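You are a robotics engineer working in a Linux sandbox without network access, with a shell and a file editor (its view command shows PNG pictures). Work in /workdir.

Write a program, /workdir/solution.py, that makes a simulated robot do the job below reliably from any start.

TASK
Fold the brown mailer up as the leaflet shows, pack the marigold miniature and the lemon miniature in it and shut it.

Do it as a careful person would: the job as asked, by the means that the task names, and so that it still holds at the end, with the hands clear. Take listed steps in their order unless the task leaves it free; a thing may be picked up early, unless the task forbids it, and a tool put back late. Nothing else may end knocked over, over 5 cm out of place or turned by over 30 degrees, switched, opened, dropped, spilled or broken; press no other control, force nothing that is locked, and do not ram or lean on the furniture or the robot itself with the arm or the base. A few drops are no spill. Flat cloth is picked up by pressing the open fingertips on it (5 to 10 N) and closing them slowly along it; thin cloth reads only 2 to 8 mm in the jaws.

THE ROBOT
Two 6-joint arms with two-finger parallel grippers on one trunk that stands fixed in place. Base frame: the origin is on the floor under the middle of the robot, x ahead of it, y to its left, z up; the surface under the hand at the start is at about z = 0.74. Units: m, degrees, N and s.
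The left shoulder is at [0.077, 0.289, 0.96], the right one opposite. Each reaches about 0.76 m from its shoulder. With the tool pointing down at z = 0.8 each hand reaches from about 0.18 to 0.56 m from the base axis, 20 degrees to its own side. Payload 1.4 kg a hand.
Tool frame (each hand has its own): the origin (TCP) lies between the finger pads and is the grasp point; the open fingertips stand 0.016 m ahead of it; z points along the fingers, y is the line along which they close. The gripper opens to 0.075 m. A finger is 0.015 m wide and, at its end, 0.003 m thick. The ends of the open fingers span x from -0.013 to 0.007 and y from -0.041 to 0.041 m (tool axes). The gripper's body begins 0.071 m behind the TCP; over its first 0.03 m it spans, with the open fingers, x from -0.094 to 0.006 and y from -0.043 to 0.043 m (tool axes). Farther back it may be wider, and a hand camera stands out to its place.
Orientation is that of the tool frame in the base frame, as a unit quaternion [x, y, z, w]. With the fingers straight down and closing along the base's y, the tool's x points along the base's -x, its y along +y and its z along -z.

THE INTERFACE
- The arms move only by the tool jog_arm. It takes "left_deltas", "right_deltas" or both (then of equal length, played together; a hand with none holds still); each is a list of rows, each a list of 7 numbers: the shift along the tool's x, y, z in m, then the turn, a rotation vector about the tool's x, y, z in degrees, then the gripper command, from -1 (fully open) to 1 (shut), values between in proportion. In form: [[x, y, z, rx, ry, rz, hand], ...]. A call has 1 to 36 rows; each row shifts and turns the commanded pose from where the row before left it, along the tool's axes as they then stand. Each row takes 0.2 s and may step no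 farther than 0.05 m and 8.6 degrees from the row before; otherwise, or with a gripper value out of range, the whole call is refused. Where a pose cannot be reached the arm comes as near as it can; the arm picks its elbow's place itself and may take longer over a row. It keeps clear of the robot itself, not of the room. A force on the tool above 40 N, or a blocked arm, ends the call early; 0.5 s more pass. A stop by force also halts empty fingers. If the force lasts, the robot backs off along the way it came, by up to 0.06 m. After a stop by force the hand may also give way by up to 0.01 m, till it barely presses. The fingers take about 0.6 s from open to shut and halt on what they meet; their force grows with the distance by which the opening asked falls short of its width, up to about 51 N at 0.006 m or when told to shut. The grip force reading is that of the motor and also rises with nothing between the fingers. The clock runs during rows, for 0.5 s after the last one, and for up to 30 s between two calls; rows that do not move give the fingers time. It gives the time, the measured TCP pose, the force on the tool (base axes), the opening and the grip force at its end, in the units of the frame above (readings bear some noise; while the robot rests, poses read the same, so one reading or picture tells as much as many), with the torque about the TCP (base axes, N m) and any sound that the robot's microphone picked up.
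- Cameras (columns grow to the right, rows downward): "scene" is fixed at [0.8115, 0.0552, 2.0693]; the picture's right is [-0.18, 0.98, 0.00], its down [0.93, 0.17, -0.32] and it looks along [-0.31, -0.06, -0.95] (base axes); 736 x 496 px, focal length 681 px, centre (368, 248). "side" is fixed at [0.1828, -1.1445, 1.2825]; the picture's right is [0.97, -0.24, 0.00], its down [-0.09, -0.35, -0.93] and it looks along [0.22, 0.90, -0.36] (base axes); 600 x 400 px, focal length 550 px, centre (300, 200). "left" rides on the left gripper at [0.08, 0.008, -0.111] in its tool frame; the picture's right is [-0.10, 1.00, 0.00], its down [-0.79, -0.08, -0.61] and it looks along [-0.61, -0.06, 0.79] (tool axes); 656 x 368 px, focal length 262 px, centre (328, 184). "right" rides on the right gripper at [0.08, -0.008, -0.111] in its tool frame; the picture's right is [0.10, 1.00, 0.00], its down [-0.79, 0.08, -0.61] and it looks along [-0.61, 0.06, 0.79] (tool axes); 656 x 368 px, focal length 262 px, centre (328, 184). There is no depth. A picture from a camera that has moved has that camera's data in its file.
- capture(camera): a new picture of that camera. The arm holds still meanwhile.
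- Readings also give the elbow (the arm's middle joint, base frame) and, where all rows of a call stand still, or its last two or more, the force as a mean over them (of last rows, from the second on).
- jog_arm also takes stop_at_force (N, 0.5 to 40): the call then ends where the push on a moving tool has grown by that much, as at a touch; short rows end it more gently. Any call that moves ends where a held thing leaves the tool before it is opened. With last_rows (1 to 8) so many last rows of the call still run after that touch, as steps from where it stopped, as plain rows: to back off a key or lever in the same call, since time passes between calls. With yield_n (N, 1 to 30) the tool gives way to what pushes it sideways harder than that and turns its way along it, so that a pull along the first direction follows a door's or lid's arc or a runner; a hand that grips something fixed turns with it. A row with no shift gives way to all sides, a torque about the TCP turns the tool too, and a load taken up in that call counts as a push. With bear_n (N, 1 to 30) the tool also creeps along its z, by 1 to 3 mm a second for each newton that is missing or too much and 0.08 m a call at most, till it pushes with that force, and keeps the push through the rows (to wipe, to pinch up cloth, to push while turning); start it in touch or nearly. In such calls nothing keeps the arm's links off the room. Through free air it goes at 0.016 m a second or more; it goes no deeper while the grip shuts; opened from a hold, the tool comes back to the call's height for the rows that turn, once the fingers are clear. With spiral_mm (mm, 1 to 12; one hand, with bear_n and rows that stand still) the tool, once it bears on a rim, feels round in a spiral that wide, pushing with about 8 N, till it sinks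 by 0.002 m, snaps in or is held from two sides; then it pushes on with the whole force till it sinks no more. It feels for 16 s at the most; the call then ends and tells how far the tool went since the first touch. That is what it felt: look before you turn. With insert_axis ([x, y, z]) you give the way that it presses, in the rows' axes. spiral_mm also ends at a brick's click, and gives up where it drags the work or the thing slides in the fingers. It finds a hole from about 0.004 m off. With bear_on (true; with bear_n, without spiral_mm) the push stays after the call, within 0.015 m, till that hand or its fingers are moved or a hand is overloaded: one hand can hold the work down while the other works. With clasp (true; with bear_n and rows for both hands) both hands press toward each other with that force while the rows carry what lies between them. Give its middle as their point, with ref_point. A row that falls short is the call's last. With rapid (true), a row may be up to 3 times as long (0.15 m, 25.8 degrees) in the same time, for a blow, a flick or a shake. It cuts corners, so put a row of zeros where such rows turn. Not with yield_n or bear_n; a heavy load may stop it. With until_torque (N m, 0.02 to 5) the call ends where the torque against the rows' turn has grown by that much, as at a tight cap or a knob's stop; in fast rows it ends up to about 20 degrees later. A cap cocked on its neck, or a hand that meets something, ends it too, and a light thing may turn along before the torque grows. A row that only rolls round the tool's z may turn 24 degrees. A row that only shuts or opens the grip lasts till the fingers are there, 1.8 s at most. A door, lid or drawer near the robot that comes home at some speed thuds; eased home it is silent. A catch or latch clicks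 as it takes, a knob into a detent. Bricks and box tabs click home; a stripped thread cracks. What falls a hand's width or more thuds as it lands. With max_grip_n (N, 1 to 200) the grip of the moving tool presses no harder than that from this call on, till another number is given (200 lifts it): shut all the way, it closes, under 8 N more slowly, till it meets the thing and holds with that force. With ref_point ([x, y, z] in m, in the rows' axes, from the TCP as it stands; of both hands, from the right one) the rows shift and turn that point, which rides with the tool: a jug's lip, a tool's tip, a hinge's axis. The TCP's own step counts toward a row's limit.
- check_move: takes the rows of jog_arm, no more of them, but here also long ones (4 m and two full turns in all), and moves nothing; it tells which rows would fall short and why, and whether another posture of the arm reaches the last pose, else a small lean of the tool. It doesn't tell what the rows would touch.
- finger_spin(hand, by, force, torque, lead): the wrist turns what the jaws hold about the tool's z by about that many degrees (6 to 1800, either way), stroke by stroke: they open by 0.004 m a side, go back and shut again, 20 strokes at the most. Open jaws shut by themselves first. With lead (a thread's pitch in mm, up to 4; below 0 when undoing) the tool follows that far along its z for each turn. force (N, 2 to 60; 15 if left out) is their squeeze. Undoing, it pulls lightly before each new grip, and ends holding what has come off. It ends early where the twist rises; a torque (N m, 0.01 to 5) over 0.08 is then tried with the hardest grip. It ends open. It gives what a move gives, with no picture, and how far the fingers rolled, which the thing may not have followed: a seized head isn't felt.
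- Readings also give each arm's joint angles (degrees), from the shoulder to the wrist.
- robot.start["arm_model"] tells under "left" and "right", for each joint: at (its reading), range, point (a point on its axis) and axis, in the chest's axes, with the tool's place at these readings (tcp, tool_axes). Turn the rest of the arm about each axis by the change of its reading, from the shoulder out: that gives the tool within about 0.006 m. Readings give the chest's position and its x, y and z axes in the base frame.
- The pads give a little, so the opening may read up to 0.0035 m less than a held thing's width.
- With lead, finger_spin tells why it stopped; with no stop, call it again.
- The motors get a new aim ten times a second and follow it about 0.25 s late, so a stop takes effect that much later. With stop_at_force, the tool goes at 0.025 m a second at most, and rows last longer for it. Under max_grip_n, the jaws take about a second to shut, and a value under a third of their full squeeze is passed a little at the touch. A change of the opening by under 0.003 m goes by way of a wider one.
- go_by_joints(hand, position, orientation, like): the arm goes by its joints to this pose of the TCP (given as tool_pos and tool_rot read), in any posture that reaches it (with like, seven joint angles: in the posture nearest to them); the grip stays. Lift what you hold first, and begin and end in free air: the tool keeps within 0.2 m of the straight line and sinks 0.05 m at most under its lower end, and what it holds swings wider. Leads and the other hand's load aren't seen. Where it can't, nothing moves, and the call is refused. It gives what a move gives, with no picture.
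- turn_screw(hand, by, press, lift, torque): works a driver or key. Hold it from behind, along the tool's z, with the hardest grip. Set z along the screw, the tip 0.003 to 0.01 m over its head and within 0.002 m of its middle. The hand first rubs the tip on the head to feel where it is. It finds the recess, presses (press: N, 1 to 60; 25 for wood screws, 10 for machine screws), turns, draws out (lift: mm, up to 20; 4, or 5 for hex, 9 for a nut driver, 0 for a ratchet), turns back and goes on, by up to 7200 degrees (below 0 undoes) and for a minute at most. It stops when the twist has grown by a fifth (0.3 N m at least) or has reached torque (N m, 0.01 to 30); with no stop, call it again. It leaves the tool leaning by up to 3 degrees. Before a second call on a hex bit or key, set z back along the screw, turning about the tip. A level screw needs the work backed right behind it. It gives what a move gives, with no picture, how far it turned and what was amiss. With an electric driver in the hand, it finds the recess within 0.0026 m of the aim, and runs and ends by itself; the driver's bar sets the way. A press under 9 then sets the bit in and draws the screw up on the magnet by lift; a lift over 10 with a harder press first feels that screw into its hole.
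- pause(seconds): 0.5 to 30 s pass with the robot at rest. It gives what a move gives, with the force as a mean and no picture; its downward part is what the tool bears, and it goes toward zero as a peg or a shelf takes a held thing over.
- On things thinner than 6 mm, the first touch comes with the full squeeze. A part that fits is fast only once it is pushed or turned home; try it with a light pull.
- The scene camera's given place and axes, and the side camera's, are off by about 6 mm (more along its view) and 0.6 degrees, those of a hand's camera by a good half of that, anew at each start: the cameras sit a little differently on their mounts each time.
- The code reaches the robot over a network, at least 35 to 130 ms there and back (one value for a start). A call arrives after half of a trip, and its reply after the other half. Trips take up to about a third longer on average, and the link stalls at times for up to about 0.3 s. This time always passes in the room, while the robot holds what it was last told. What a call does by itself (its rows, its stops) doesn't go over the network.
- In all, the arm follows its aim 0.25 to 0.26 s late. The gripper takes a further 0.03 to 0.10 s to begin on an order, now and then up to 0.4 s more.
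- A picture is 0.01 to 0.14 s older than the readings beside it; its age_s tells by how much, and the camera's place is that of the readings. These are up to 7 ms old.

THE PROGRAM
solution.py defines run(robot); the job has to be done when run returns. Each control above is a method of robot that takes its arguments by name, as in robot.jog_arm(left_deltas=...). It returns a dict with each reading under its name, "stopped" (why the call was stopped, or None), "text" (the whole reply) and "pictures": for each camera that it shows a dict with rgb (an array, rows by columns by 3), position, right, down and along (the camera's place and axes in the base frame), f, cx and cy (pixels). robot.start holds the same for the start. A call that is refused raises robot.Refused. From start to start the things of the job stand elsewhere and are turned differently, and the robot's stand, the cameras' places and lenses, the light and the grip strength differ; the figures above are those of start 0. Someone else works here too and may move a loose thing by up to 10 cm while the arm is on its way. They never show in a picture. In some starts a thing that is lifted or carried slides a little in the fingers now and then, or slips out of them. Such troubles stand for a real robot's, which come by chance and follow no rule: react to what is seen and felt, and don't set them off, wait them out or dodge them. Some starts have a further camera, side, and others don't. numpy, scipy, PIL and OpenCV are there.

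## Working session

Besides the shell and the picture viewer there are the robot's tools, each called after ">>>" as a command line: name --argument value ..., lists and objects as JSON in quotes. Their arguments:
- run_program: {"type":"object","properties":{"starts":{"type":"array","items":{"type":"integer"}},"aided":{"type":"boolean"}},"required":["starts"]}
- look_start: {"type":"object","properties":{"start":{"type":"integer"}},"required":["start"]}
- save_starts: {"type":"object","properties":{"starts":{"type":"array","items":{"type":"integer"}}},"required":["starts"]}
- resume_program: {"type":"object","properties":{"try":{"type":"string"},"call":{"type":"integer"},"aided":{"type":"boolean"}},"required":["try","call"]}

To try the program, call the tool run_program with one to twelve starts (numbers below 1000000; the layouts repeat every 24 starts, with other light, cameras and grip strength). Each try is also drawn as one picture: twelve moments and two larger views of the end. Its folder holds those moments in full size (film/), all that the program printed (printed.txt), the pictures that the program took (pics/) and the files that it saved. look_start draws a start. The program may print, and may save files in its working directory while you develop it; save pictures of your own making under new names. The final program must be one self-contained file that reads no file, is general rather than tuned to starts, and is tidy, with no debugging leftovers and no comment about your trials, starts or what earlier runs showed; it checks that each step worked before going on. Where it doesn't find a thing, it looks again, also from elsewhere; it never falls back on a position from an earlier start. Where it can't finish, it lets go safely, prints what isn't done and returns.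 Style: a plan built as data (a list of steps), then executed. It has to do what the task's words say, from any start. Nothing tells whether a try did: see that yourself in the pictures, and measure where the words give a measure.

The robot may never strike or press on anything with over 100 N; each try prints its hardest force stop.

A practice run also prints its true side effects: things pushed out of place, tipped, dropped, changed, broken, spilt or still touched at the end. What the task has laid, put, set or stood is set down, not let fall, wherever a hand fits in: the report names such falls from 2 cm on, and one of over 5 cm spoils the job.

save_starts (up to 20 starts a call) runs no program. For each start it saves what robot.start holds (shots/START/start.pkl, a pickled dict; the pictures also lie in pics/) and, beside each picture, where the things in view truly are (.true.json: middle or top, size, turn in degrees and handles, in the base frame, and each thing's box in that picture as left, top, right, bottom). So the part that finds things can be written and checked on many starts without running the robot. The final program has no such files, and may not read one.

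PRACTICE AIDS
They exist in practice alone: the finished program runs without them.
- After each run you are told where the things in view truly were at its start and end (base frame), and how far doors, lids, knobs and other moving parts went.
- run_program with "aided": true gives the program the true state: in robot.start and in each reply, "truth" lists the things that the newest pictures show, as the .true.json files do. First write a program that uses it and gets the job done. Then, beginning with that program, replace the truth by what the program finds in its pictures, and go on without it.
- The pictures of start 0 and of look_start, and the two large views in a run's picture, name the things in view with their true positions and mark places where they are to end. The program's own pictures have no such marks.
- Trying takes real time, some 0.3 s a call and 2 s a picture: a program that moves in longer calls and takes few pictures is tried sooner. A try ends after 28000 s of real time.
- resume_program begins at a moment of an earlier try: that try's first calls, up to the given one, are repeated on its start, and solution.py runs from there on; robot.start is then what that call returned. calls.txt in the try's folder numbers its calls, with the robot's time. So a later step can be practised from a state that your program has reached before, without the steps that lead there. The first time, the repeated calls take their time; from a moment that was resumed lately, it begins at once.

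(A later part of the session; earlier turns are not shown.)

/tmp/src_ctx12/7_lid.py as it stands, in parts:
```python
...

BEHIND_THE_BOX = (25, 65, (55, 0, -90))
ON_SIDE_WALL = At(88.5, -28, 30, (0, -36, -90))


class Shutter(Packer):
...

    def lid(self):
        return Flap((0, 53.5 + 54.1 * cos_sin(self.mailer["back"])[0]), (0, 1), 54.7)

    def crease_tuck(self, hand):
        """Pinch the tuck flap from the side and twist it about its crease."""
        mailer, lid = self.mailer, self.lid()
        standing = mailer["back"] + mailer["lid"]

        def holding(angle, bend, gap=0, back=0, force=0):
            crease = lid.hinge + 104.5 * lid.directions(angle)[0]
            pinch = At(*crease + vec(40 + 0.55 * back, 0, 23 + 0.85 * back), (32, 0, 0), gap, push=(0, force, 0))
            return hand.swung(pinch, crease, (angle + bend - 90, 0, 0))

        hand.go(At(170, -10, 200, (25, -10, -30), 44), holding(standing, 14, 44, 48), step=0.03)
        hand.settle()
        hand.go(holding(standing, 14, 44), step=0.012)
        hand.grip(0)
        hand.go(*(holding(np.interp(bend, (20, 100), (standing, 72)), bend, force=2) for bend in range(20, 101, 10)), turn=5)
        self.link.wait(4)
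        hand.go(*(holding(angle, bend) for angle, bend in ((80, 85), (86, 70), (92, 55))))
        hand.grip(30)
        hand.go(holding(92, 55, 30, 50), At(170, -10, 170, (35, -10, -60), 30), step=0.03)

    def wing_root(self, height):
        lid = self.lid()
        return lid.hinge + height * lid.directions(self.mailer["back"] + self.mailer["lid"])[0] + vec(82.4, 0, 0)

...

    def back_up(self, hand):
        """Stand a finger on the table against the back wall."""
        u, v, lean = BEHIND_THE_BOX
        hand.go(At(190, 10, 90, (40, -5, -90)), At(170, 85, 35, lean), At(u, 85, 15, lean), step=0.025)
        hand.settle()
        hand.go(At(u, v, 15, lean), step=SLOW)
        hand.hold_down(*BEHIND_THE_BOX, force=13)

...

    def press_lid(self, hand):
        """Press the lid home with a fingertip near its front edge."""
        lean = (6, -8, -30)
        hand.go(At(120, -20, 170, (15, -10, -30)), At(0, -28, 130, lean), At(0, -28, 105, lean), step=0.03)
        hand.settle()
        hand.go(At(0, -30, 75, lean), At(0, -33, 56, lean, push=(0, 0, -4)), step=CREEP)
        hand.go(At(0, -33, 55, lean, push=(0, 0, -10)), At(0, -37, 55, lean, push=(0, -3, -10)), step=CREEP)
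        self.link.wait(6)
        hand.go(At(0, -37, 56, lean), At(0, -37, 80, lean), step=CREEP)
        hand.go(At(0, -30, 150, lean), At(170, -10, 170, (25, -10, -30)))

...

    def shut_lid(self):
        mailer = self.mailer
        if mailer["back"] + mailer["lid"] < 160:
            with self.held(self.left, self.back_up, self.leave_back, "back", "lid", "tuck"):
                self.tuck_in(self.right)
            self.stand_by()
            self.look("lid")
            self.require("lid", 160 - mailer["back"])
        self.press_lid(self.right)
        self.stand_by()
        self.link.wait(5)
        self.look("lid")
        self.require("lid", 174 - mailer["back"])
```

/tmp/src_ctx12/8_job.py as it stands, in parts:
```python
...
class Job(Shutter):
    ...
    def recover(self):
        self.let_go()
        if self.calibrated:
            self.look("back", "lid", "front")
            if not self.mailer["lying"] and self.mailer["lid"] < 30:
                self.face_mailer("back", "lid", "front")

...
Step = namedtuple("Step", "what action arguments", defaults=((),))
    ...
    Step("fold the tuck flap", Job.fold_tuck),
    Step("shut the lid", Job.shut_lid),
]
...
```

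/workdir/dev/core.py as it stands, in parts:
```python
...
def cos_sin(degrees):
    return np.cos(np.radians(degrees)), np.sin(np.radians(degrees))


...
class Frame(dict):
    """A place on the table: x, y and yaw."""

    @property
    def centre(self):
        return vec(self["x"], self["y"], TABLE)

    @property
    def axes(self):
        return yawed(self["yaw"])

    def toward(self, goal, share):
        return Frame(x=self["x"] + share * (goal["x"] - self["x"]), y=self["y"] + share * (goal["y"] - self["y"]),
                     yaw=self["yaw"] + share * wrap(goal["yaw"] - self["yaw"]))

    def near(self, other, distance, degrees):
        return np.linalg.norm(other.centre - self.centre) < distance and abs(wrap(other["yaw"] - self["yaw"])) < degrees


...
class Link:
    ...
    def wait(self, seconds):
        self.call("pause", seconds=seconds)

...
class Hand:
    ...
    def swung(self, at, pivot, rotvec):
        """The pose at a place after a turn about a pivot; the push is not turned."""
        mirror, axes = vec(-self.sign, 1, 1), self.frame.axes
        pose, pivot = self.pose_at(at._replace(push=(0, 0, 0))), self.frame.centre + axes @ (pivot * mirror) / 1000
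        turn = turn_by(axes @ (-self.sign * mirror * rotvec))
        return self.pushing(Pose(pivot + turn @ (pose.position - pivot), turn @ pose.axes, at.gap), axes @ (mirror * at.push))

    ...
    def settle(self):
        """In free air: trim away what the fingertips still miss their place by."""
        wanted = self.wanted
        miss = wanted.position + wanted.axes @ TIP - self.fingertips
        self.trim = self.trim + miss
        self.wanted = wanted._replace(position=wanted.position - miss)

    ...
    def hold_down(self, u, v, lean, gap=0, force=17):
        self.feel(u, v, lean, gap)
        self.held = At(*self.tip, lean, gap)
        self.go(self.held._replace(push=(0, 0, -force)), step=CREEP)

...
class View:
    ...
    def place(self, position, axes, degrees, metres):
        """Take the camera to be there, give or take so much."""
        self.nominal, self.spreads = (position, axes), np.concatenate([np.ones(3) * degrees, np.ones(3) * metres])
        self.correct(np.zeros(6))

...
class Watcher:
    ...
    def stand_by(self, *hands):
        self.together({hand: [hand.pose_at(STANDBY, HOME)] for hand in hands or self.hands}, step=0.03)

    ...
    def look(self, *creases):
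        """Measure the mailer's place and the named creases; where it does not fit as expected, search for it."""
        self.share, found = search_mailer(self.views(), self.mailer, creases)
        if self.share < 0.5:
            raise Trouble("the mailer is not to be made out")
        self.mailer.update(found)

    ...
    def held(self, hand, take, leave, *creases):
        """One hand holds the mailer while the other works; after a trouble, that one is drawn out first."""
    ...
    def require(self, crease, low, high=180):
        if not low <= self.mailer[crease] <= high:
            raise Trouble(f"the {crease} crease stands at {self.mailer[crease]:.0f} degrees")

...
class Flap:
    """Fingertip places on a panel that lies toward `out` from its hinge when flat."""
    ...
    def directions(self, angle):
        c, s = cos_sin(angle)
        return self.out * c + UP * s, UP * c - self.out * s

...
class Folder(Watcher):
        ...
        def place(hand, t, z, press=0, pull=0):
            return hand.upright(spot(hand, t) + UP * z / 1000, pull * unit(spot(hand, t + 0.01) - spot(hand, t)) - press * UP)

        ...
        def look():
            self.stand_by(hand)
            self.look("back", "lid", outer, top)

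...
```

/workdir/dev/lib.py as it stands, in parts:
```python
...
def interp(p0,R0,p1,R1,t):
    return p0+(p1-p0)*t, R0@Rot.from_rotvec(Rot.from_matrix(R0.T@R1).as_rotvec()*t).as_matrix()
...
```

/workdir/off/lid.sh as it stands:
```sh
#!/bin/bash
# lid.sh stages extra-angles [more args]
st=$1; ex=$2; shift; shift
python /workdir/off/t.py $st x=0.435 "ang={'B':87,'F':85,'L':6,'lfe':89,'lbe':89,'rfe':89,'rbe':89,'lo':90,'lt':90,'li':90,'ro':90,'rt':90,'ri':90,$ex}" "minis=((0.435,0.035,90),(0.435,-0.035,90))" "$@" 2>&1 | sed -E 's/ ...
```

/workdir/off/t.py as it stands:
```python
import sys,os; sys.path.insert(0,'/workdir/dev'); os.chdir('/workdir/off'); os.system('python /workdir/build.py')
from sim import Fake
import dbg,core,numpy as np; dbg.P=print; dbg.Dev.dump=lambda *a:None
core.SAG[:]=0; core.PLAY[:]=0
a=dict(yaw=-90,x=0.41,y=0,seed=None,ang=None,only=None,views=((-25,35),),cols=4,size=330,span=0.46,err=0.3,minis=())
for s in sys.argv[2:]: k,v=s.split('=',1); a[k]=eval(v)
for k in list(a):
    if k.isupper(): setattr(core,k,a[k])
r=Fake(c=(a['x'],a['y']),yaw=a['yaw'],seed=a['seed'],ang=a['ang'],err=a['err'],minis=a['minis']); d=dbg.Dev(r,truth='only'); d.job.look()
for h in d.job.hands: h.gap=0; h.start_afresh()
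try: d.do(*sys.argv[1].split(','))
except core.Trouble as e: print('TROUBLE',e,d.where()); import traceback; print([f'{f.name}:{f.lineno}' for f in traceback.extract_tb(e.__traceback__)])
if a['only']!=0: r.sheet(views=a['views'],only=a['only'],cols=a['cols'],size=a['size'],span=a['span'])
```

```bash
cd /workdir && python - <<'E'
p='src/7_lid.py'; s=open(p).read()
s=s.replace('''BEHIND_THE_BOX = (25, 65, (55, 0, -90))
ON_SIDE_WALL = At(88.5, -28, 30, (0, -36, -90))

''','''BEHIND_THE_BOX = At(22, 63, 15, (55, 5, -90))
BEFORE_THE_BOX = At(55, -62, 15, (32, -22, 203))
ON_SIDE_WALL = At(88.5, -28, 30, (0, -36, -90))
ABOVE_THE_BOX = At(170, -10, 200, (25, -10, -30), 64)


class Ridge:
    """Poses of an open hand over the lid, its front jaw on the tuck flap and its rear one toward the lid."""

    def __init__(self, hand, back):
        self.hand, self.lid = hand, Flap((-15, 53.5 + 54.1 * cos_sin(back)[0]), (0, 1), 54.7)

    def on_tuck(self, angle, bend):
        along, onward = self.lid.directions(angle + bend)
        return self.lid.hinge + 104.5 * self.lid.directions(angle)[0] + 31 * along - 0.75 * onward

    def on_lid(self, angle):
        along, onward = self.lid.directions(angle)
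        return self.lid.hinge + 64 * along - 0.75 * onward

    def by_tip(self, tip, side, tilt, gap, push=(0, 0, 0)):
        return self.hand.swung(At(*tip + vec(0, side * gap / 2, 2.5), (28, 0, 0), gap, push=push), tip, (tilt, 0, 0))

    def pressing(self, angle, bend, force, weight=0, tilt=None, gap=64):
        tilt = np.interp(angle, (90, 124, 134, 146), (14, 2, -2, 2)) if tilt is None else tilt
        push = force * self.lid.directions(angle + bend)[1] + weight * self.lid.directions(angle)[1]
        return self.by_tip(self.on_tuck(angle, bend), 1, tilt, gap, push)

    def astride(self, angle, bend, *forces):
        span = self.on_lid(angle) - self.on_tuck(angle, bend)
        return self.pressing(angle, bend, *forces, tilt=np.degrees(np.arctan2(span[2], span[1])), gap=np.linalg.norm(span) + 2)

    def press_down(self, angle, bend, to):
        """Meet the tuck flap where it stands and push the lid down by it."""
        touch = self.pressing(angle, bend, 0)
        self.hand.go(ABOVE_THE_BOX, touch._replace(position=touch.position + 0.025 * UP), step=0.03)
        self.hand.settle()
        self.hand.go(touch, step=SLOW)
        self.hand.go(*(self.pressing(lid, 76, 3) for lid in np.arange(to, angle + 5, -11)[::-1]), step=0.006)

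''')
a=s.index("    def back_up(self, hand):"); b=s.index("    def press_lid(self, hand):")
s=s[:a]+'''    def way_to_wall(self, place):
        """The places that lead round the box to a place at its front or back wall."""
        v = place.v + 22 * np.sign(place.v)
        return At(190, -10, 90, (40, -10, -100)), place._replace(u=170, v=v, z=35), place._replace(v=v)

    def block(self, hand, place):
        """Stand a finger on the table against a wall, so that the box cannot slide that way."""
        hand.go(*self.way_to_wall(place), step=0.025)
        hand.settle()
        hand.go(place, step=SLOW)
        hand.hold_down(place.u, place.v, place.lean, force=13)

    def unblock(self, hand, place):
        hand.go(hand.held, place._replace(v=place.v + 8 * np.sign(place.v), z=8), step=SLOW)
        hand.go(*self.way_to_wall(place)[::-1])

    def blocked(self, place):
        return self.held(self.left, lambda hand: self.block(hand, place), lambda hand: self.unblock(hand, place), "back", "lid", "tuck")

    def crease_lid(self, hand):
        ridge = Ridge(hand, self.mailer["back"])
        ridge.press_down(self.lid_angle, self.mailer["tuck"], to=146)
        self.link.wait(5)
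        hand.go(ridge.pressing(130, 62, 1), ridge.pressing(112, 50, 0), ridge.pressing(105, 35, 0), step=0.012)
        hand.go(ABOVE_THE_BOX._replace(u=30, z=215), ABOVE_THE_BOX, step=0.03)
        self.mailer["lid"] = 30

    def tuck_in(self, hand):
        """Bring the lid down by the tuck flap, squeeze that past square and lower it in behind the front wall.
        The rear jaw keeps the lid down while the front one lets go."""
        ridge = Ridge(hand, self.mailer["back"])
        ridge.press_down(self.lid_angle, self.mailer["tuck"], to=134)
        hand.go(*(ridge.astride(*row) for row in ((139, 80, 3.5), (141, 90, 4.5))), step=0.003)
        hand.go(*(ridge.astride(*row) for row in ((143, 100, 4.5), (145, 110, 4), (146, 115, 3))), step=0.003)
        hand.go(*(ridge.astride(angle, 115, 1.5, 2) for angle in (152, 158, 163)), step=0.004)
        hand.go(*(ridge.by_tip(ridge.on_lid(angle), -1, tilt, gap, (0, 0, -3)) for angle, tilt, gap in
                  ((165, 22, 44), (167, 16, 48), (169, 10, 54), (170, 5, 61), (171, 1, 68))), step=0.003)
        hand.go(ridge.by_tip(ridge.on_lid(171) + 40 * UP, -1, 1, 68), step=SLOW)
        hand.go(At(0, -20, 190, (28, -12, 0), 68), ABOVE_THE_BOX)
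        self.mailer.update(lid=168 - self.mailer["back"], tuck=90)

'''+s[b:]
a=s.index("    def shut_lid(self):")
s=s[:a]+'''    def fold_lid(self):
        with self.blocked(BEFORE_THE_BOX):
            self.crease_lid(self.right)
        self.stand_by()
        self.look("lid", "tuck")
        self.require("lid", 102 - self.mailer["back"])

    def shut_lid(self):
        mailer = self.mailer
        if self.lid_angle < 160:
            with self.blocked(BEHIND_THE_BOX):
                self.tuck_in(self.right)
            self.stand_by()
            self.look("lid")
            self.require("lid", 160 - mailer["back"])
        self.press_lid(self.right)
        self.stand_by()
        self.link.wait(5)
        self.look("lid")
        self.require("lid", 174 - mailer["back"])
'''
s=s.replace('''    def lid(self):
''','''    @property
    def lid_angle(self):
        return self.mailer["back"] + self.mailer["lid"]

    def lid(self):
''')
s=s.replace('''        mailer, lid = self.mailer, self.lid()
        standing = mailer["back"] + mailer["lid"]
''','''        lid, standing = self.lid(), self.lid_angle
''').replace('lid.directions(self.mailer["back"] + self.mailer["lid"])[0]','lid.directions(self.lid_angle)[0]')
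open(p,'w').write(s)
p='src/8_job.py'; s=open(p).read()
s=s.replace('''    Step("shut the lid"''','''    Step("fold the lid forward", Job.fold_lid),
    Step("shut the lid"''')
s=s.replace('''not self.mailer["lying"] and self.mailer["lid"] < 30:''','''not self.mailer["lying"] and self.lid_angle < 100:''')
open(p,'w').write(s)
E
sed -i 's/x=0.435 "ang/x=0.415 "ang/; s/((0.435,0.035,90),(0.435,-0.035,90))/((0.415,0.035,90),(0.415,-0.035,90))/' off/lid.sh
off/lid.sh fold_lid,shut_lid "'lw':90,'rw':90,'T':54,'L':-3" only=0 | grep -v feel
```

```text
[1 6s] block<<lambda>: F=85 B=85 L=-3 T=54 lw=90 rw=90 l(56 -84 14.8) F(4 -2 7)   | gap120 lim(15, 'l', -9, 3, 103, 73, 90, -9)
[2 7s] block<<lambda>:  box(2 2 -0 t0) l(53 -65 15.8) F(2 -6 7)  l.f:F=2 | gap120 lim(19, 'l')
[7 12s] hold_down<block:  box(2 5 -0 t0) l(53 -62 3.8) F(-0 -2 10)  l.f:table=14 l.f:| gap120 lim(22, 'l')
[8 16s] press_down<crease_lid:  r(-15 84 215.3) F(7 -11 -5) o64.0  l.f:table=14 | gap120 lim(16, 'r')
[9 17s] press_down<crease_lid:  r(-16 84 192.1) F(-5 9 3) o64.0  l.f:table=12 r.f:T=1 | gap120 lim(22, 'r')
[10 23s] press_down<crease_lid: B=91 L=54 T=79 box(-0 4 -0 t0) r(-17 -19 97.6) F(-4 4 1) o64.1  l.f:table=16 r.f:T=4 | gap62 lim(34, 'r')
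[11 28s] crease_lid<fold_lid wait: T=75 box(-0 11 -1 t0)  l.f:table=16 r.f:T=3 | gap9  lim(999,)
[12 31s] crease_lid<fold_lid: L=29 T=56 box(-1 12 -2 t0) r(-15 40 183.4) F(4 -9 -2) o64.0  l.f:table=16 r.f:T=2 | gap63 lim(35, 'r')
[13 33s] crease_lid<fold_lid: B=88 box(-1 12 -2 t0) r(169 -9 200.6) F(-3 6 1) o64.0  l.f:table=16 | gap120 lim(33, 'r')
[14 35s] unblock<<lambda>:  box(-1 12 -2 t0) l(55 -68 8.5) F(0 4 -6)  l.f:table=16 | gap120 lim(20, 'l')
[15 39s] unblock<<lambda>: B=85 box(-1 12 -2 t0) l(191 -7 89.4) F(-3 -6 2)   | gap120 lim(18, 'l')
[16 42s] stand_by<fold_lid: L=26 box(-1 12 -2 t0) l(213 -22 115.2) F(0 -0 -3) r(208 -24 115.2) F(-0 -2 4)   | gap120 lim(35, 'r')
== [16] fold_lid (0.432 -0.001 -92) F=87 B=85 L=26 T=56 lw=90 rw=90  real 13s
[17 45s] block<<lambda>:  l(23 88 16.2) F(1 12 -1)   | gap120 lim(3, 'l', 1, 80, 36, 67, 35, -1)
[18 47s] block<<lambda>:  l(22 63 13.9) F(1 13 -3)   | gap120 lim(8, 'l', 14, 79, 42, 46, 35, 19)
[24 52s] hold_down<block:  l(22 63 2.4) F(1 11 11)  l.f:table=15 | gap120 lim(26, 'l')
[25 56s] press_down<tuck_in:  r(-15 29 195.9) F(6 -8 -3) o64.0  l.f:table=15 | gap120 lim(31, 'r')
[26 57s] press_down<tuck_in:  r(-16 28 171.2) F(-2 2 3) o64.0  l.f:table=15 r.f:T=2 | gap105 lim(33, 'r')
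[27 60s] press_down<tuck_in: L=51 T=69 r(-18 -10 116.7) F(2 -4 4) o64.1  l.f:table=15 r.f:T=3 l.f:B=1 | gap68 lim(39, 'r')
[28 62s] tuck_in<shut_lid: L=58 T=86 box(0 2 -0 t0) r(-16 -15 99.0) F(-4 3 2) o54.3  l.f:table=16 l.f:B=2 r.f:T=4 | gap67 lim(38, 'r')
[29 63s] tuck_in<shut_lid: L=63 T=104 box(1 2 0 t0) r(-15 -16 90.7) F(-2 -2 3) o42.8  l.f:table=16 l.f:B=3 r.f:T=5 r.f:L=3 | gap72 lim(51, 'r')
[30 66s] tuck_in<shut_lid: L=79 box(-0 2 -0 t0) r(-16 -25 66.1) F(1 -4 5) o42.8  l.f:table=16 l.f:B=3 r.f:L=7 r.f:T=5 | gap76 lim(57, 'r')
[31 68s] tuck_in<shut_lid: F=83 L=83 T=88 box(-3 2 -0 t0) r(-20 -35 71.0) F(3 -5 7) o67.9  l.f:table=16 l.f:B=3 r.f:L=8 r.f:T=5 | gap73 lim(57, 'r')
[32 70s] tuck_in<shut_lid: box(-3 1 -0 t0) r(-16 -39 107.9) F(-1 1 -3) o68.0  l.f:table=15 r.f:L=5 | gap71 lim(50, 'r')
[33 73s] tuck_in<shut_lid:  box(-3 1 -0 t0) r(169 -10 200.4) F(-1 2 -3) o64.0  l.f:table=15 | gap87 lim(34, 'r')
[34 75s] unblock<<lambda>: box(-3 1 -0 t0) l(22 71 7.9) F(-1 -14 3)  l.f:table=15 | gap120 lim(18, 'l')
[35 78s] unblock<<lambda>:  box(-3 1 -0 t0) l(190 -10 89.7) F(1 6 -1)   | gap120 lim(3, 'l', 2, 79, 37, 67, 35, -1)
[36 81s] stand_by<shut_lid:  box(-3 1 -0 t0) l(210 -43 114.6) F(1 6 -2) r(210 -31 115.2) F(-0 -2 4)   | gap120 lim(35, 'r')
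[37 85s] press_lid<shut_lid:  r(0 -28 105.3) F(1 0 3)   | gap118 lim(25, 'r')
[38 88s] press_lid<shut_lid: L=96 T=81 r(-0 -32 58.0) F(0 -0 10) o1.0  r.f:L=20 | gap114 lim(32, 'r')
[39 89s] press_lid<shut_lid: B=91 L=91 T=88 box(-1 -0 -0 t2) r(-0 -42 52.7) F(-6 9 5)  r.f:L=11 | gap115 lim(38, 'r')
[40 95s] press_lid<shut_lid wait:  box(-0 -0 0 t2)  r.f:L=6 | gap9  lim(999,)
[41 98s] press_lid<shut_lid:  r(-1 -37 80.0) F(-1 -0 -3)  r.f:L=6 | gap115 lim(36, 'r')
[42 101s] press_lid<shut_lid:  r(169 -10 170.0) F(-3 6 1)   | gap111 lim(21, 'r')
[43 103s] stand_by<shut_lid:  l(206 -47 114.3) F(1 4 -2) r(213 -30 114.8) F(-0 -2 4)   | gap120 lim(42, 'r')
[44 108s] shut_lid wait:    | gap9  lim(999,)
== [44] shut_lid (0.433 0.003 -92) F=83 B=91 L=91 T=88 lw=90 rw=90  real 36s
```

```bash
cd /workdir && python - <<'E'
p='src/7_lid.py'; s=open(p).read()
s=s.replace("At(22, 63, 15, (55, 5, -90))","At(22, 62, 15, (55, 5, -90))").replace("At(55, -62, 15,","At(55, -66, 15,")
s=s.replace('''    def press_down(self, angle, bend, to):
        """Meet the tuck flap where it stands and push the lid down by it."""
        touch = self.pressing(angle, bend, 0)
''','''    def press_down(self, mailer, to, *how):
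        """Meet the tuck flap where it stands and push the lid down by it."""
        angle = mailer["back"] + mailer["lid"]
        touch = self.pressing(angle, mailer["tuck"], 0)
''').replace("self.pressing(lid, 76, 3) for lid","self.pressing(lid, *how) for lid")
s=s.replace('ridge.press_down(self.lid_angle, self.mailer["tuck"], to=146)','ridge.press_down(self.mailer, 148, 68, 1, 1.5)').replace('ridge.press_down(self.lid_angle, self.mailer["tuck"], to=134)','ridge.press_down(self.mailer, 134, 76, 3)')
open(p,'w').write(s)
E
for mu in 1.1 0.7; do MU=$mu off/lid.sh fold_lid,shut_lid "'lw':90,'rw':90,'T':54,'L':-3" only=0 | grep -v feel | sed -n '2,3p;6,8p;13,23p' | cut -c1-170; echo; done
```

```text
[2 7s] block<<lambda>:  l(54 -68 15.2) F(1 -5 6)  l.f:F=2 | gap120 lim(18, 'l')
[8 12s] hold_down<block:  box(1 2 0 t0) l(51 -66 3.7) F(-2 -0 5)  l.f:table=11 l.f:F=0 | gap120 lim(21, 'l')
[11 24s] press_down<crease_lid: B=91 L=57 T=69 r(-16 -28 95.9) F(-4 6 1) o64.1  l.f:table=13 r.f:T=3 | gap60 lim(33, 'r')
[12 29s] crease_lid<fold_lid wait:  box(1 2 -0 t0)  l.f:table=13 r.f:T=2 | gap9  lim(999,)
[13 32s] crease_lid<fold_lid: B=89 L=30 T=56 box(-0 4 -1 t0) r(-15 40 183.4) F(4 -9 -2) o64.0  l.f:table=13 r.f:T=2 | gap61 lim(35, 'r')
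== [17] fold_lid (0.421 -0.001 -91) F=84 B=83 L=28 T=56 lw=90 rw=90  real 14s
[18 46s] block<<lambda>:  l(23 86 15.3) F(2 -12 4)   | gap120 lim(6, 'l', -1, 78, 40, 72, 34, -8)
[19 47s] block<<lambda>:  l(21 63 16.0) F(1 11 -3)  l.f:B=0 | gap120 lim(24, 'l')
[24 52s] hold_down<block:  l(22 61 2.4) F(0 9 11)  l.f:table=15 | gap120 lim(35, 'l')
[25 56s] press_down<tuck_in:  r(-15 30 195.4) F(6 -8 -3) o64.0  l.f:table=15 | gap120 lim(33, 'r')
[26 57s] press_down<tuck_in:  r(-16 29 170.8) F(0 -1 3) o64.0  l.f:table=15 r.f:T=2 | gap105 lim(34, 'r')
[27 60s] press_down<tuck_in: L=52 T=70 r(-17 -10 116.6) F(2 -4 4) o64.1  l.f:table=15 r.f:T=3 l.f:B=1 | gap69 lim(40, 'r')
[28 62s] tuck_in<shut_lid: L=59 T=87 r(-15 -15 98.6) F(-3 2 2) o54.3  l.f:table=16 l.f:B=2 r.f:T=4 | gap67 lim(39, 'r')
[29 63s] tuck_in<shut_lid: L=65 T=105 r(-14 -16 89.4) F(-2 -1 2) o42.8  l.f:table=17 l.f:B=3 r.f:T=6 r.f:L=4 | gap72 lim(52, 'r')
[30 66s] tuck_in<shut_lid: L=80 r(-16 -25 65.6) F(1 -5 5) o42.8  l.f:table=16 l.f:B=3 r.f:T=5 r.f:L=7 | gap76 lim(54, 'r')
[31 68s] tuck_in<shut_lid: L=84 T=87 box(-3 1 -0 t0) r(-19 -34 70.0) F(3 -5 6) o67.9  l.f:table=16 l.f:B=3 r.f:L=9 r.f:T=6 | gap72 lim(55, 'r')

[2 7s] block<<lambda>:  l(54 -68 15.2) F(1 -5 6)  l.f:F=2 | gap120 lim(18, 'l')
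[8 12s] hold_down<block:  box(1 2 0 t0) l(51 -66 3.7) F(-2 -0 5)  l.f:table=11 l.f:F=0 | gap120 lim(21, 'l')
[11 24s] press_down<crease_lid: B=91 L=62 r(-16 -28 95.9) F(-4 6 1) o64.0  l.f:table=13 r.f:T=2 | gap60 lim(33, 'r')
[12 29s] crease_lid<fold_lid wait:   l.f:table=13 r.f:T=2 | gap9  lim(999,)
[13 32s] crease_lid<fold_lid: L=34 box(-1 3 -0 t0) r(-15 40 183.4) F(4 -9 -2) o64.0  l.f:table=13 r.f:T=2 | gap60 lim(35, 'r')
== [17] fold_lid (0.420 0.000 -90) F=84 B=83 L=31 T=56 lw=90 rw=90  real 12s
[18 46s] block<<lambda>: L=30 l(23 86 15.5) F(2 -11 4)   | gap120 lim(12, 'l', -2, 75, 45, 69, 34, -7)
[19 47s] block<<lambda>:  l(21 63 16.0) F(1 10 -3)  l.f:B=0 | gap120 lim(28, 'l')
[24 52s] hold_down<block:  l(22 61 2.4) F(0 9 12)  l.f:table=15 | gap120 lim(35, 'l')
[25 56s] press_down<tuck_in: L=27 r(-15 24 191.0) F(6 -8 -3) o64.0  l.f:table=15 | gap120 lim(32, 'r')
[26 58s] press_down<tuck_in:  r(-16 23 166.1) F(1 -1 3) o64.0  l.f:table=15 r.f:T=1 | gap102 lim(34, 'r')
[27 60s] press_down<tuck_in: L=56 r(-18 -9 117.0) F(1 -3 4) o64.1  l.f:table=15 r.f:T=3 l.f:B=1 | gap67 lim(39, 'r')
[28 62s] tuck_in<shut_lid: L=68 T=64 r(-14 -17 98.3) F(-3 2 2) o54.3  l.f:table=16 l.f:B=2 r.f:T=5 | gap66 lim(39, 'r')
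[29 63s] tuck_in<shut_lid: L=78 T=75 box(2 1 2 t2) r(-9 -24 85.6) F(-2 -1 1) o42.8  l.f:table=17 l.f:B=3 r.f:T=7 | gap74 lim(52, 'r')
[30 66s] tuck_in<shut_lid: L=87 T=57 box(-2 1 0 t0) r(-15 -34 75.0) F(17 -25 52) o42.6  l.f:table=19 l.f:B=16 r.f:T=57 | gap83 lim(54, 'r')
[31 68s] tuck_in<shut_lid: B=91 L=78 T=52 box(-3 1 0 t0) r(-17 -35 67.3) F(3 -6 2) o67.9  l.f:table=15 l.f:B=14 r.f:T=52 r.f:L=2 | gap73 lim(55, 'r')
```

```bash
cd /workdir; ls; wc -l src/*.py; cat build.py; cat solution.py; ls runs 2>/dev/null | tail -5
```

```text
avg.py
build.py
dev
fitarm.py
fitkp.py
geo.py
last.sh
mont.py
o.sh
off
pics
runs
s.sh
seg.sh
shots
solution.py
src
start0
survey.py
top.py
v
z.py
  391 src/1_arm.py
   98 src/2_mailer.py
  245 src/3_see.py
  134 src/4_watch.py
  384 src/5_fold.py
  208 src/6_pack.py
  212 src/7_lid.py
   70 src/8_job.py
 1742 total
import glob
open('/workdir/dev/core.py','w').write(''.join(open(f).read() for f in sorted(glob.glob('/workdir/src/[0-9]*.py'))))
import sys; sys.path.insert(0,'/workdir/dev')
from dbg import *
@guard
def run(robot):
    d=Dev(robot,truth=False); d.plan(); d.do('let_go')
074_start38
074_start41
074_start42
074_start43
074_start44
```

```bash
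cd /workdir; cat src/1_arm.py
```

```text
"""Fold the brown mailer, pack the two miniatures in it and shut it.

Places on the mailer are in millimetres in its own frame: u runs along it, v toward the lid and z up
from the table. For the left hand u is mirrored, so one set of moves serves both sides.
"""
import re
from collections import namedtuple
from contextlib import contextmanager

import cv2
import numpy as np
from scipy.linalg import block_diag
from scipy.optimize import least_squares
from scipy.spatial import cKDTree
from scipy.spatial.transform import Rotation

TABLE = 0.74
UP = np.array([0.0, 0, 1])


class Trouble(Exception):
    """A move did not go as meant."""


class Slip(Trouble):
    """What the jaws carried has left them."""


# ---------------------------------------------------------------- geometry

def vec(*numbers):
    return np.array(numbers, float)


def unit(v):
    return np.asarray(v, float) / np.linalg.norm(v)


def cos_sin(degrees):
    return np.cos(np.radians(degrees)), np.sin(np.radians(degrees))


def wrap(degrees):
    return (degrees + 180) % 360 - 180


def turn_by(rotvec):
    """The matrix of a rotation vector in degrees."""
    return cv2.Rodrigues(np.radians(np.asarray(rotvec, float)))[0]


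def turn_of(matrix):
    """The rotation vector, in degrees, of a matrix."""
    return np.degrees(Rotation.from_matrix(matrix).as_rotvec())


def yawed(degrees):
    return turn_by([0, 0, degrees])


def attitude(lean_u, lean_v, heading):
    """Tool axes: fingers down, camera toward the heading, and then the wrist leant toward +u and +v."""
    return turn_by([-lean_v, lean_u, 0]) @ yawed(heading) @ np.diag([1.0, -1, -1])


class Frame(dict):
    """A place on the table: x, y and yaw."""

    @property
    def centre(self):
        return vec(self["x"], self["y"], TABLE)

    @property
    def axes(self):
        return yawed(self["yaw"])

    def toward(self, goal, share):
        return Frame(x=self["x"] + share * (goal["x"] - self["x"]), y=self["y"] + share * (goal["y"] - self["y"]),
                     yaw=self["yaw"] + share * wrap(goal["yaw"] - self["yaw"]))

    def near(self, other, distance, degrees):
        return np.linalg.norm(other.centre - self.centre) < distance and abs(wrap(other["yaw"] - self["yaw"])) < degrees


# ---------------------------------------------------------------- the arms

LIMITS = np.array([[-148, 173], [-88, 118], [34, 175], [-88, 88], [2, 178], [-118, 118]], float)
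STIFFNESS = vec(300, 450, 250, 13, 15, 15)           # N m per radian
FRICTION = vec(0.08, 0.2, 0.12, 0.58, 0.62, 0.65)    # degrees that a joint trails its command
PLAY = vec(0.1, 0.07, 0.04, 0.12, 0.16, 0.15)        # degrees that it trails its own reading
SAG = vec(0, 0, 0.11, 0.45, 0.42, 0)                 # degrees per N m that it gives unseen
LINKS = np.array([[0.02, 0, 0], [0, 0, 0.264], [-0.06, 0, 0.245], [0, 0, 0.0733], [0, 0, 0], [0.044, 0, 0.167]])
TIP = vec(0, 0, 0.016)

Arm = namedtuple("Arm", "position axes joints joint_axes")


def forward(sign, q):
    """The arm's pose at the joint angles q; sign is 1 for the left arm and -1 for the right."""
    local = np.array([[0, 0, -sign], [0, 1, 0], [0, 1, 0], [0, 1, 0], [-sign, 0, 0], [0, 0, -sign]], float)
    position, axes, joints, joint_axes = vec(0.06, sign * 0.3, 0.96), np.eye(3), [], []
    for axis, angle, link in zip(local, q - vec(0, 0, 0, 0, 90, 0), LINKS):
        joints.append(position)
        joint_axes.append(axes @ axis)
        axes = axes @ turn_by(axis * angle)
        position = position + axes @ link
    return Arm(position, axes, np.array(joints), np.array(joint_axes))


def inverse(sign, position, axes):
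    """Joint angles for a tool pose; they lie beyond the limits where it is out of reach."""
    wrist = position - axes @ LINKS[5] - vec(0.06, sign * 0.3, 0.96)
    azimuth = np.degrees(np.arctan2(wrist[1], wrist[0]))
    local = yawed(-azimuth) @ axes
    sway = np.degrees(np.arcsin(-local[1, 2]))
    pitch = np.degrees(np.arctan2(local[0, 2], local[2, 2])) % 360
    rest = (turn_by([0, pitch, 0]) @ turn_by([sway, 0, 0])).T @ local
    roll = np.degrees(np.arctan2(rest[1, 0], rest[0, 0]))
    c, s = cos_sin(pitch)
    out, up = np.hypot(wrist[0], wrist[1]) - 0.02 - 0.0733 * s, wrist[2] - 0.0733 * c
    upper, fore, span = 0.264, np.hypot(0.06, 0.245), np.hypot(out, up)
    stretch = (span ** 2 - upper ** 2 - fore ** 2) / (2 * upper * fore)
    bend = np.arccos(np.clip(stretch, -1, 1)) - max(stretch - 1, 0)
    shoulder = np.degrees(np.arctan2(out, up) - np.arctan2(fore * np.sin(bend), upper + fore * np.cos(bend)))
    elbow = np.degrees(bend + np.arctan2(0.06, 0.245))
    return vec(-sign * azimuth, shoulder, elbow, pitch - shoulder - elbow, 90 - sign * sway, -sign * roll)


def torques(arm, point, force):
    return (np.cross(point - arm.joints, force) * arm.joint_axes).sum(1)


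def sag(sign, q):
    """How far the arm's weight bends each joint beyond its reading."""
    arm = forward(sign, q)
    masses = ((0.9, arm.joints[2:4].mean(0), 3), (0.8, arm.joints[3] / 4 + arm.joints[4] * 3 / 4, 4),
              (0.7, arm.position + arm.axes @ vec(-0.035, 0, -0.09), 6))
    return SAG * sum(torques(arm, point, vec(0, 0, -9.81 * mass)) * (np.arange(6) < n) for mass, point, n in masses)


# A fingertip place in the frame that the hand works in. lean: see attitude; gap: the opening; jaw: 1 or -1 puts the
# inner or outer fingertip there instead of their middle; push: the force to exert there, in N.
At = namedtuple("At", "u v z lean gap jaw push", defaults=(0, 0, (0, 0, 0)))
Pose = namedtuple("Pose", "position axes gap")

FAST, BRISK, SLOW, CREEP = 0.035, 0.02, 0.008, 0.005    # metres in a row


class Link:
    """The robot and its latest readings."""

    def __init__(self, robot):
        self.robot, self.readings, self.clicks, self.hands = robot, dict(robot.start), 0, []

    def call(self, control, **arguments):
        try:
            reply = getattr(self.robot, control)(**arguments)
        except self.robot.Refused as refusal:
            raise Trouble(str(refusal))
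        self.readings.update(reply)
        self.clicks += reply["text"].count("click")
        return reply

    def wait(self, seconds):
        self.call("pause", seconds=seconds)

    def play(self, paths, carrying=False, **options):
        """Lead each hand through its list of poses, one pose a row, all hands together."""
        paths = {hand: [hand.within_reach(pose) for pose in poses] for hand, poses in paths.items() if poses}
        while paths:
            length = min(36, max(map(len, paths.values())))
            paths = {hand: poses + poses[-1:] * (length - len(poses)) for hand, poses in paths.items()}
            rows = {hand.name + "_deltas": [hand.row_to(pose) for pose in poses[:length]] for hand, poses in paths.items()}
            reply = self.call("jog_arm", **rows, **options)
            stop = reply["stopped"] or ("a pose was out of reach" if "out of reach" in reply["text"] else "")
            if not stop:
                paths = {hand: poses[length:] for hand, poses in paths.items() if poses[length:]}
            elif "held thing" in stop and not carrying:    # card that springs from the jaws; both hands must aim anew
                row = re.search(r"row (\d+)", stop)
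                paths = {hand: paths[hand][int(row[1]) - 1 if row else 0:] if hand in paths else [hand.wanted] * 2 for hand in self.hands}
                for hand, poses in paths.items():
                    hand.sent, hand.wanted = hand.reading, poses[0]
            else:
                for hand in self.hands if reply["stopped"] else paths:
                    hand.sent = hand.reading
                    hand.start_afresh()
                raise Slip(stop) if "held thing" in stop else Trouble(stop)


class Hand:
    """One arm, moved by where its fingers truly are rather than by where they are read."""

    def __init__(self, link, name, frame):
        self.link, self.name, self.frame = link, name, frame
        self.sign = 1 if name == "left" else -1
        self.gap, self.held, self.load = 75, None, None
        self.sent = self.reading    # the robot's commanded pose
        self.forget_calibration()
        link.hands.append(self)

    def forget_calibration(self):
        self.offsets, self.shift, self.mount = np.zeros(6), np.zeros(3), np.zeros(6)
        self.start_afresh()

    def start_afresh(self):
        self.drag = np.zeros(6)    # -1 to 1: the way that each joint last moved
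        self.trim = np.zeros(3)
        self.wanted = self.pose

    @property
    def reading(self):
        readings = self.link.readings
        return vec(*readings[self.name + "_tool_pos"]), Rotation.from_quat(readings[self.name + "_tool_rot"]).as_matrix()

    @property
    def joints(self):
        """The joint angles, corrected for all but the calibration."""
        q = inverse(self.sign, *self.reading)
        return q + sag(self.sign, q) - PLAY * self.drag

    @property
    def arm(self):
        arm = forward(self.sign, self.joints + self.offsets)
        return arm._replace(position=arm.position + self.shift, joints=arm.joints + self.shift)

    @property
    def pose(self):
        return Pose(*self.arm[:2], self.gap)

    @property
    def opening(self):
        return 1000 * self.link.readings[self.name + "_opening"]

    @property
    def force(self):
        return vec(*self.link.readings[self.name + "_ft_force"])

    @property
    def fingertips(self):
        pose = self.pose
        return pose.position + pose.axes @ TIP

    @property
    def tip(self):
        """The fingertips' place in the frame that the hand works in."""
        return 1000 * self.frame.axes.T @ (self.fingertips - self.frame.centre) * vec(-self.sign, 1, 1)

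    def joints_for(self, pose):
        return inverse(self.sign, pose.position + self.trim - self.shift, pose.axes) - self.offsets

    def margin(self, place):
        """Degrees left to the nearest joint limit there; below 0 it is out of reach."""
        q = self.joints_for(self.pose_at(place))
        return min((q - LIMITS[:, 0]).min(), (LIMITS[:, 1] - q).min())

    def within_reach(self, pose):
        """The pose, with the tool leant about its fingertips by as little as lets the arm reach it."""
        def leant(turn):
            axes = turn_by(turn) @ pose.axes
            return Pose(pose.position + (pose.axes - axes) @ TIP, axes, pose.gap)

        turn = np.zeros(3)
        while np.linalg.norm(turn) < 12:
            margin = self.margin(leant(turn))
            if margin > 3:
                return leant(turn)
            slope = vec(*(self.margin(leant(turn + nudge)) for nudge in np.eye(3) / 10)) - margin
            turn = (np.linalg.norm(turn) + 0.5) * unit(turn + 0.5 * unit(slope + 1e-9))
        raise Trouble(f"the {self.name} hand cannot reach that far")

    def row_to(self, pose):
        """The row that brings the fingers to a pose, leading them by what friction and weight hold back."""
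        q = self.joints_for(pose)
        self.drag = np.clip(self.drag + 1.5 * (q - self.joints_for(self.wanted)) / FRICTION, -1, 1)
        position, axes = forward(self.sign, q - sag(self.sign, q) + (FRICTION + PLAY) * self.drag)[:2]
        before, before_axes = self.sent
        shift, turn = before_axes.T @ (position - before), turn_of(before_axes.T @ axes)
        share = 1 / max(1, np.linalg.norm(shift) / 0.048, np.linalg.norm(turn) / 8.3)
        self.sent = before + before_axes @ shift * share, before_axes @ turn_by(turn * share)
        self.wanted, self.gap = pose, pose.gap
        return [float(number) for number in (*shift * share, *turn * share, 1 - 2 * pose.gap / 75)]

    def pose_at(self, at, frame=None):
        if isinstance(at, Pose):
            return at
        side, frame = -self.sign, frame or self.frame
        lean_u, lean_v, heading = at.lean
        axes = frame.axes @ attitude(side * lean_u, lean_v, heading if side > 0 else 180 - heading)
        tip = frame.centre + frame.axes @ vec(side * at.u, at.v, at.z) / 1000
        position = tip - axes @ (TIP + vec(0, side * at.jaw * at.gap / 2000, 0))
        return self.pushing(Pose(position, axes, at.gap), frame.axes @ (vec(*at.push) * vec(side, 1, 1)))

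    def swung(self, at, pivot, rotvec):
        """The pose at a place after a turn about a pivot; the push is not turned."""
        mirror, axes = vec(-self.sign, 1, 1), self.frame.axes
        pose, pivot = self.pose_at(at._replace(push=(0, 0, 0))), self.frame.centre + axes @ (pivot * mirror) / 1000
        turn = turn_by(axes @ (-self.sign * mirror * rotvec))
        return self.pushing(Pose(pivot + turn @ (pose.position - pivot), turn @ pose.axes, at.gap), axes @ (mirror * at.push))

    @contextmanager
    def working_in(self, frame):
        usual, self.frame = self.frame, frame
        try:
            yield
        finally:
            self.frame = usual

    def pushing(self, pose, force):
        """The pose to ask for so that the fingertips, held at the given one, exert the force."""
        if not np.any(force):
            return pose
        q = inverse(self.sign, pose.position - self.shift, pose.axes)
        load = torques(forward(self.sign, q), pose.position + pose.axes @ TIP - self.shift, force)
        arm = forward(self.sign, q + np.degrees(load / STIFFNESS))
        return Pose(arm.position + self.shift, arm.axes, pose.gap)

    def upright(self, tip, force=0, heading=180, gap=0):
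        """The pose with the fingertips at a point of the robot's frame that leans least toward the shoulder."""
        inward = unit(vec(0.06, self.sign * 0.3) - tip[:2])
        for lean in range(0, 50, 2):
            axes = attitude(*lean * inward, heading)
            pose = Pose(tip - axes @ TIP, axes, gap)
            if self.margin(pose) > 6:
                break
        return self.pushing(pose, force)

    def path(self, places, step, turn=6):
        """Poses along straight lines through the places; the tool turns the way that the joints allow."""
        poses, last = [], self.wanted
        for goal in map(self.pose_at, places):
            q0, q1 = (inverse(self.sign, pose.position - self.shift, pose.axes) for pose in (last, goal))
            sweep = [forward(self.sign, q0 + (q1 - q0) * t).axes for t in np.linspace(0, 1, 7)]
            swing = 6 * max(np.linalg.norm(turn_of(a.T @ b)) for a, b in zip(sweep, sweep[1:]))
            shift = goal.position - last.position
            n = int(np.ceil(max(np.linalg.norm(shift) / step, swing / turn, 0.5)))
            poses += [Pose(last.position + shift * t, forward(self.sign, q0 + (q1 - q0) * t).axes, goal.gap)
                      for t in np.arange(1, n + 1) / n]
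            last = goal
        return poses

    def go(self, *places, step=BRISK, turn=6, **options):
        self.link.play({self: self.path(places, step, turn)}, **options)

    def settle(self):
        """In free air: trim away what the fingertips still miss their place by."""
        wanted = self.wanted
        miss = wanted.position + wanted.axes @ TIP - self.fingertips
        self.trim = self.trim + miss
        self.wanted = wanted._replace(position=wanted.position - miss)

    def grip(self, gap, **options):
        self.link.play({self: [self.wanted._replace(gap=gap)] * 4}, **options)

    def check_pinch(self):
        if self.opening < 0.4:
            raise Trouble("the jaws caught no card")

    def feel(self, u, v, lean, gap=0, level=0):
        """Lower the fingertips till they bear on something at about that level; gives the height to ask for to just touch it."""
        self.go(At(u, v, level + 15, lean, gap), step=0.012)
        self.settle()
        self.go(At(u, v, level + 8, lean, gap), step=CREEP)
        free, droop = self.force[2], self.tip[2] - level - 8
        for z in level + np.arange(3.5, -9, -2.2):
            self.go(At(u, v, z, lean, gap), step=CREEP)
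            load, short = self.force[2] - free, self.tip[2] - droop - z
            if load > 3 or (load > 1 and short > 1):
                return z + max(short, 0) + 0.1 * load
        raise Trouble("felt nothing under the fingers")

    def hold_down(self, u, v, lean, gap=0, force=17):
        self.feel(u, v, lean, gap)
        self.held = At(*self.tip, lean, gap)
        self.go(self.held._replace(push=(0, 0, -force)), step=CREEP)

    def ease_off(self):
        self.go(self.held, self.held._replace(z=self.held.z + 12), step=SLOW)

    def withdraw(self):
        """From anywhere: loosen the jaws, draw back along the fingers and go out to the arm's own side."""
        self.start_afresh()
        self.grip(min(self.opening + 20, 75) if self.opening > 0.4 else 0, max_grip_n=200)
        pose = self.wanted
        ways = [pose._replace(position=pose.position - back * pose.axes[:, 2] + 0.02 * UP) for back in (0.09, 0.07, 0.05, 0.03)]
        self.go(next((way for way in ways if self.margin(way) > 3), pose), step=0.012)
        x, y, z = self.wanted.position
        out = vec(np.clip(x, 0.36, 0.47), self.sign * max(self.sign * y, 0.26), max(z, TABLE + 0.14))
        self.go(Pose(out, attitude(0, 20 * self.sign, 180), pose.gap), step=0.015)
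        aimed = forward(self.sign, inverse(self.sign, *self.reading) + FRICTION * self.drag)
        if np.linalg.norm(turn_of(aimed.axes.T @ self.sent[1])) > 3:    # a call that ended early has left the two at odds
            self.sent = aimed[:2]
```

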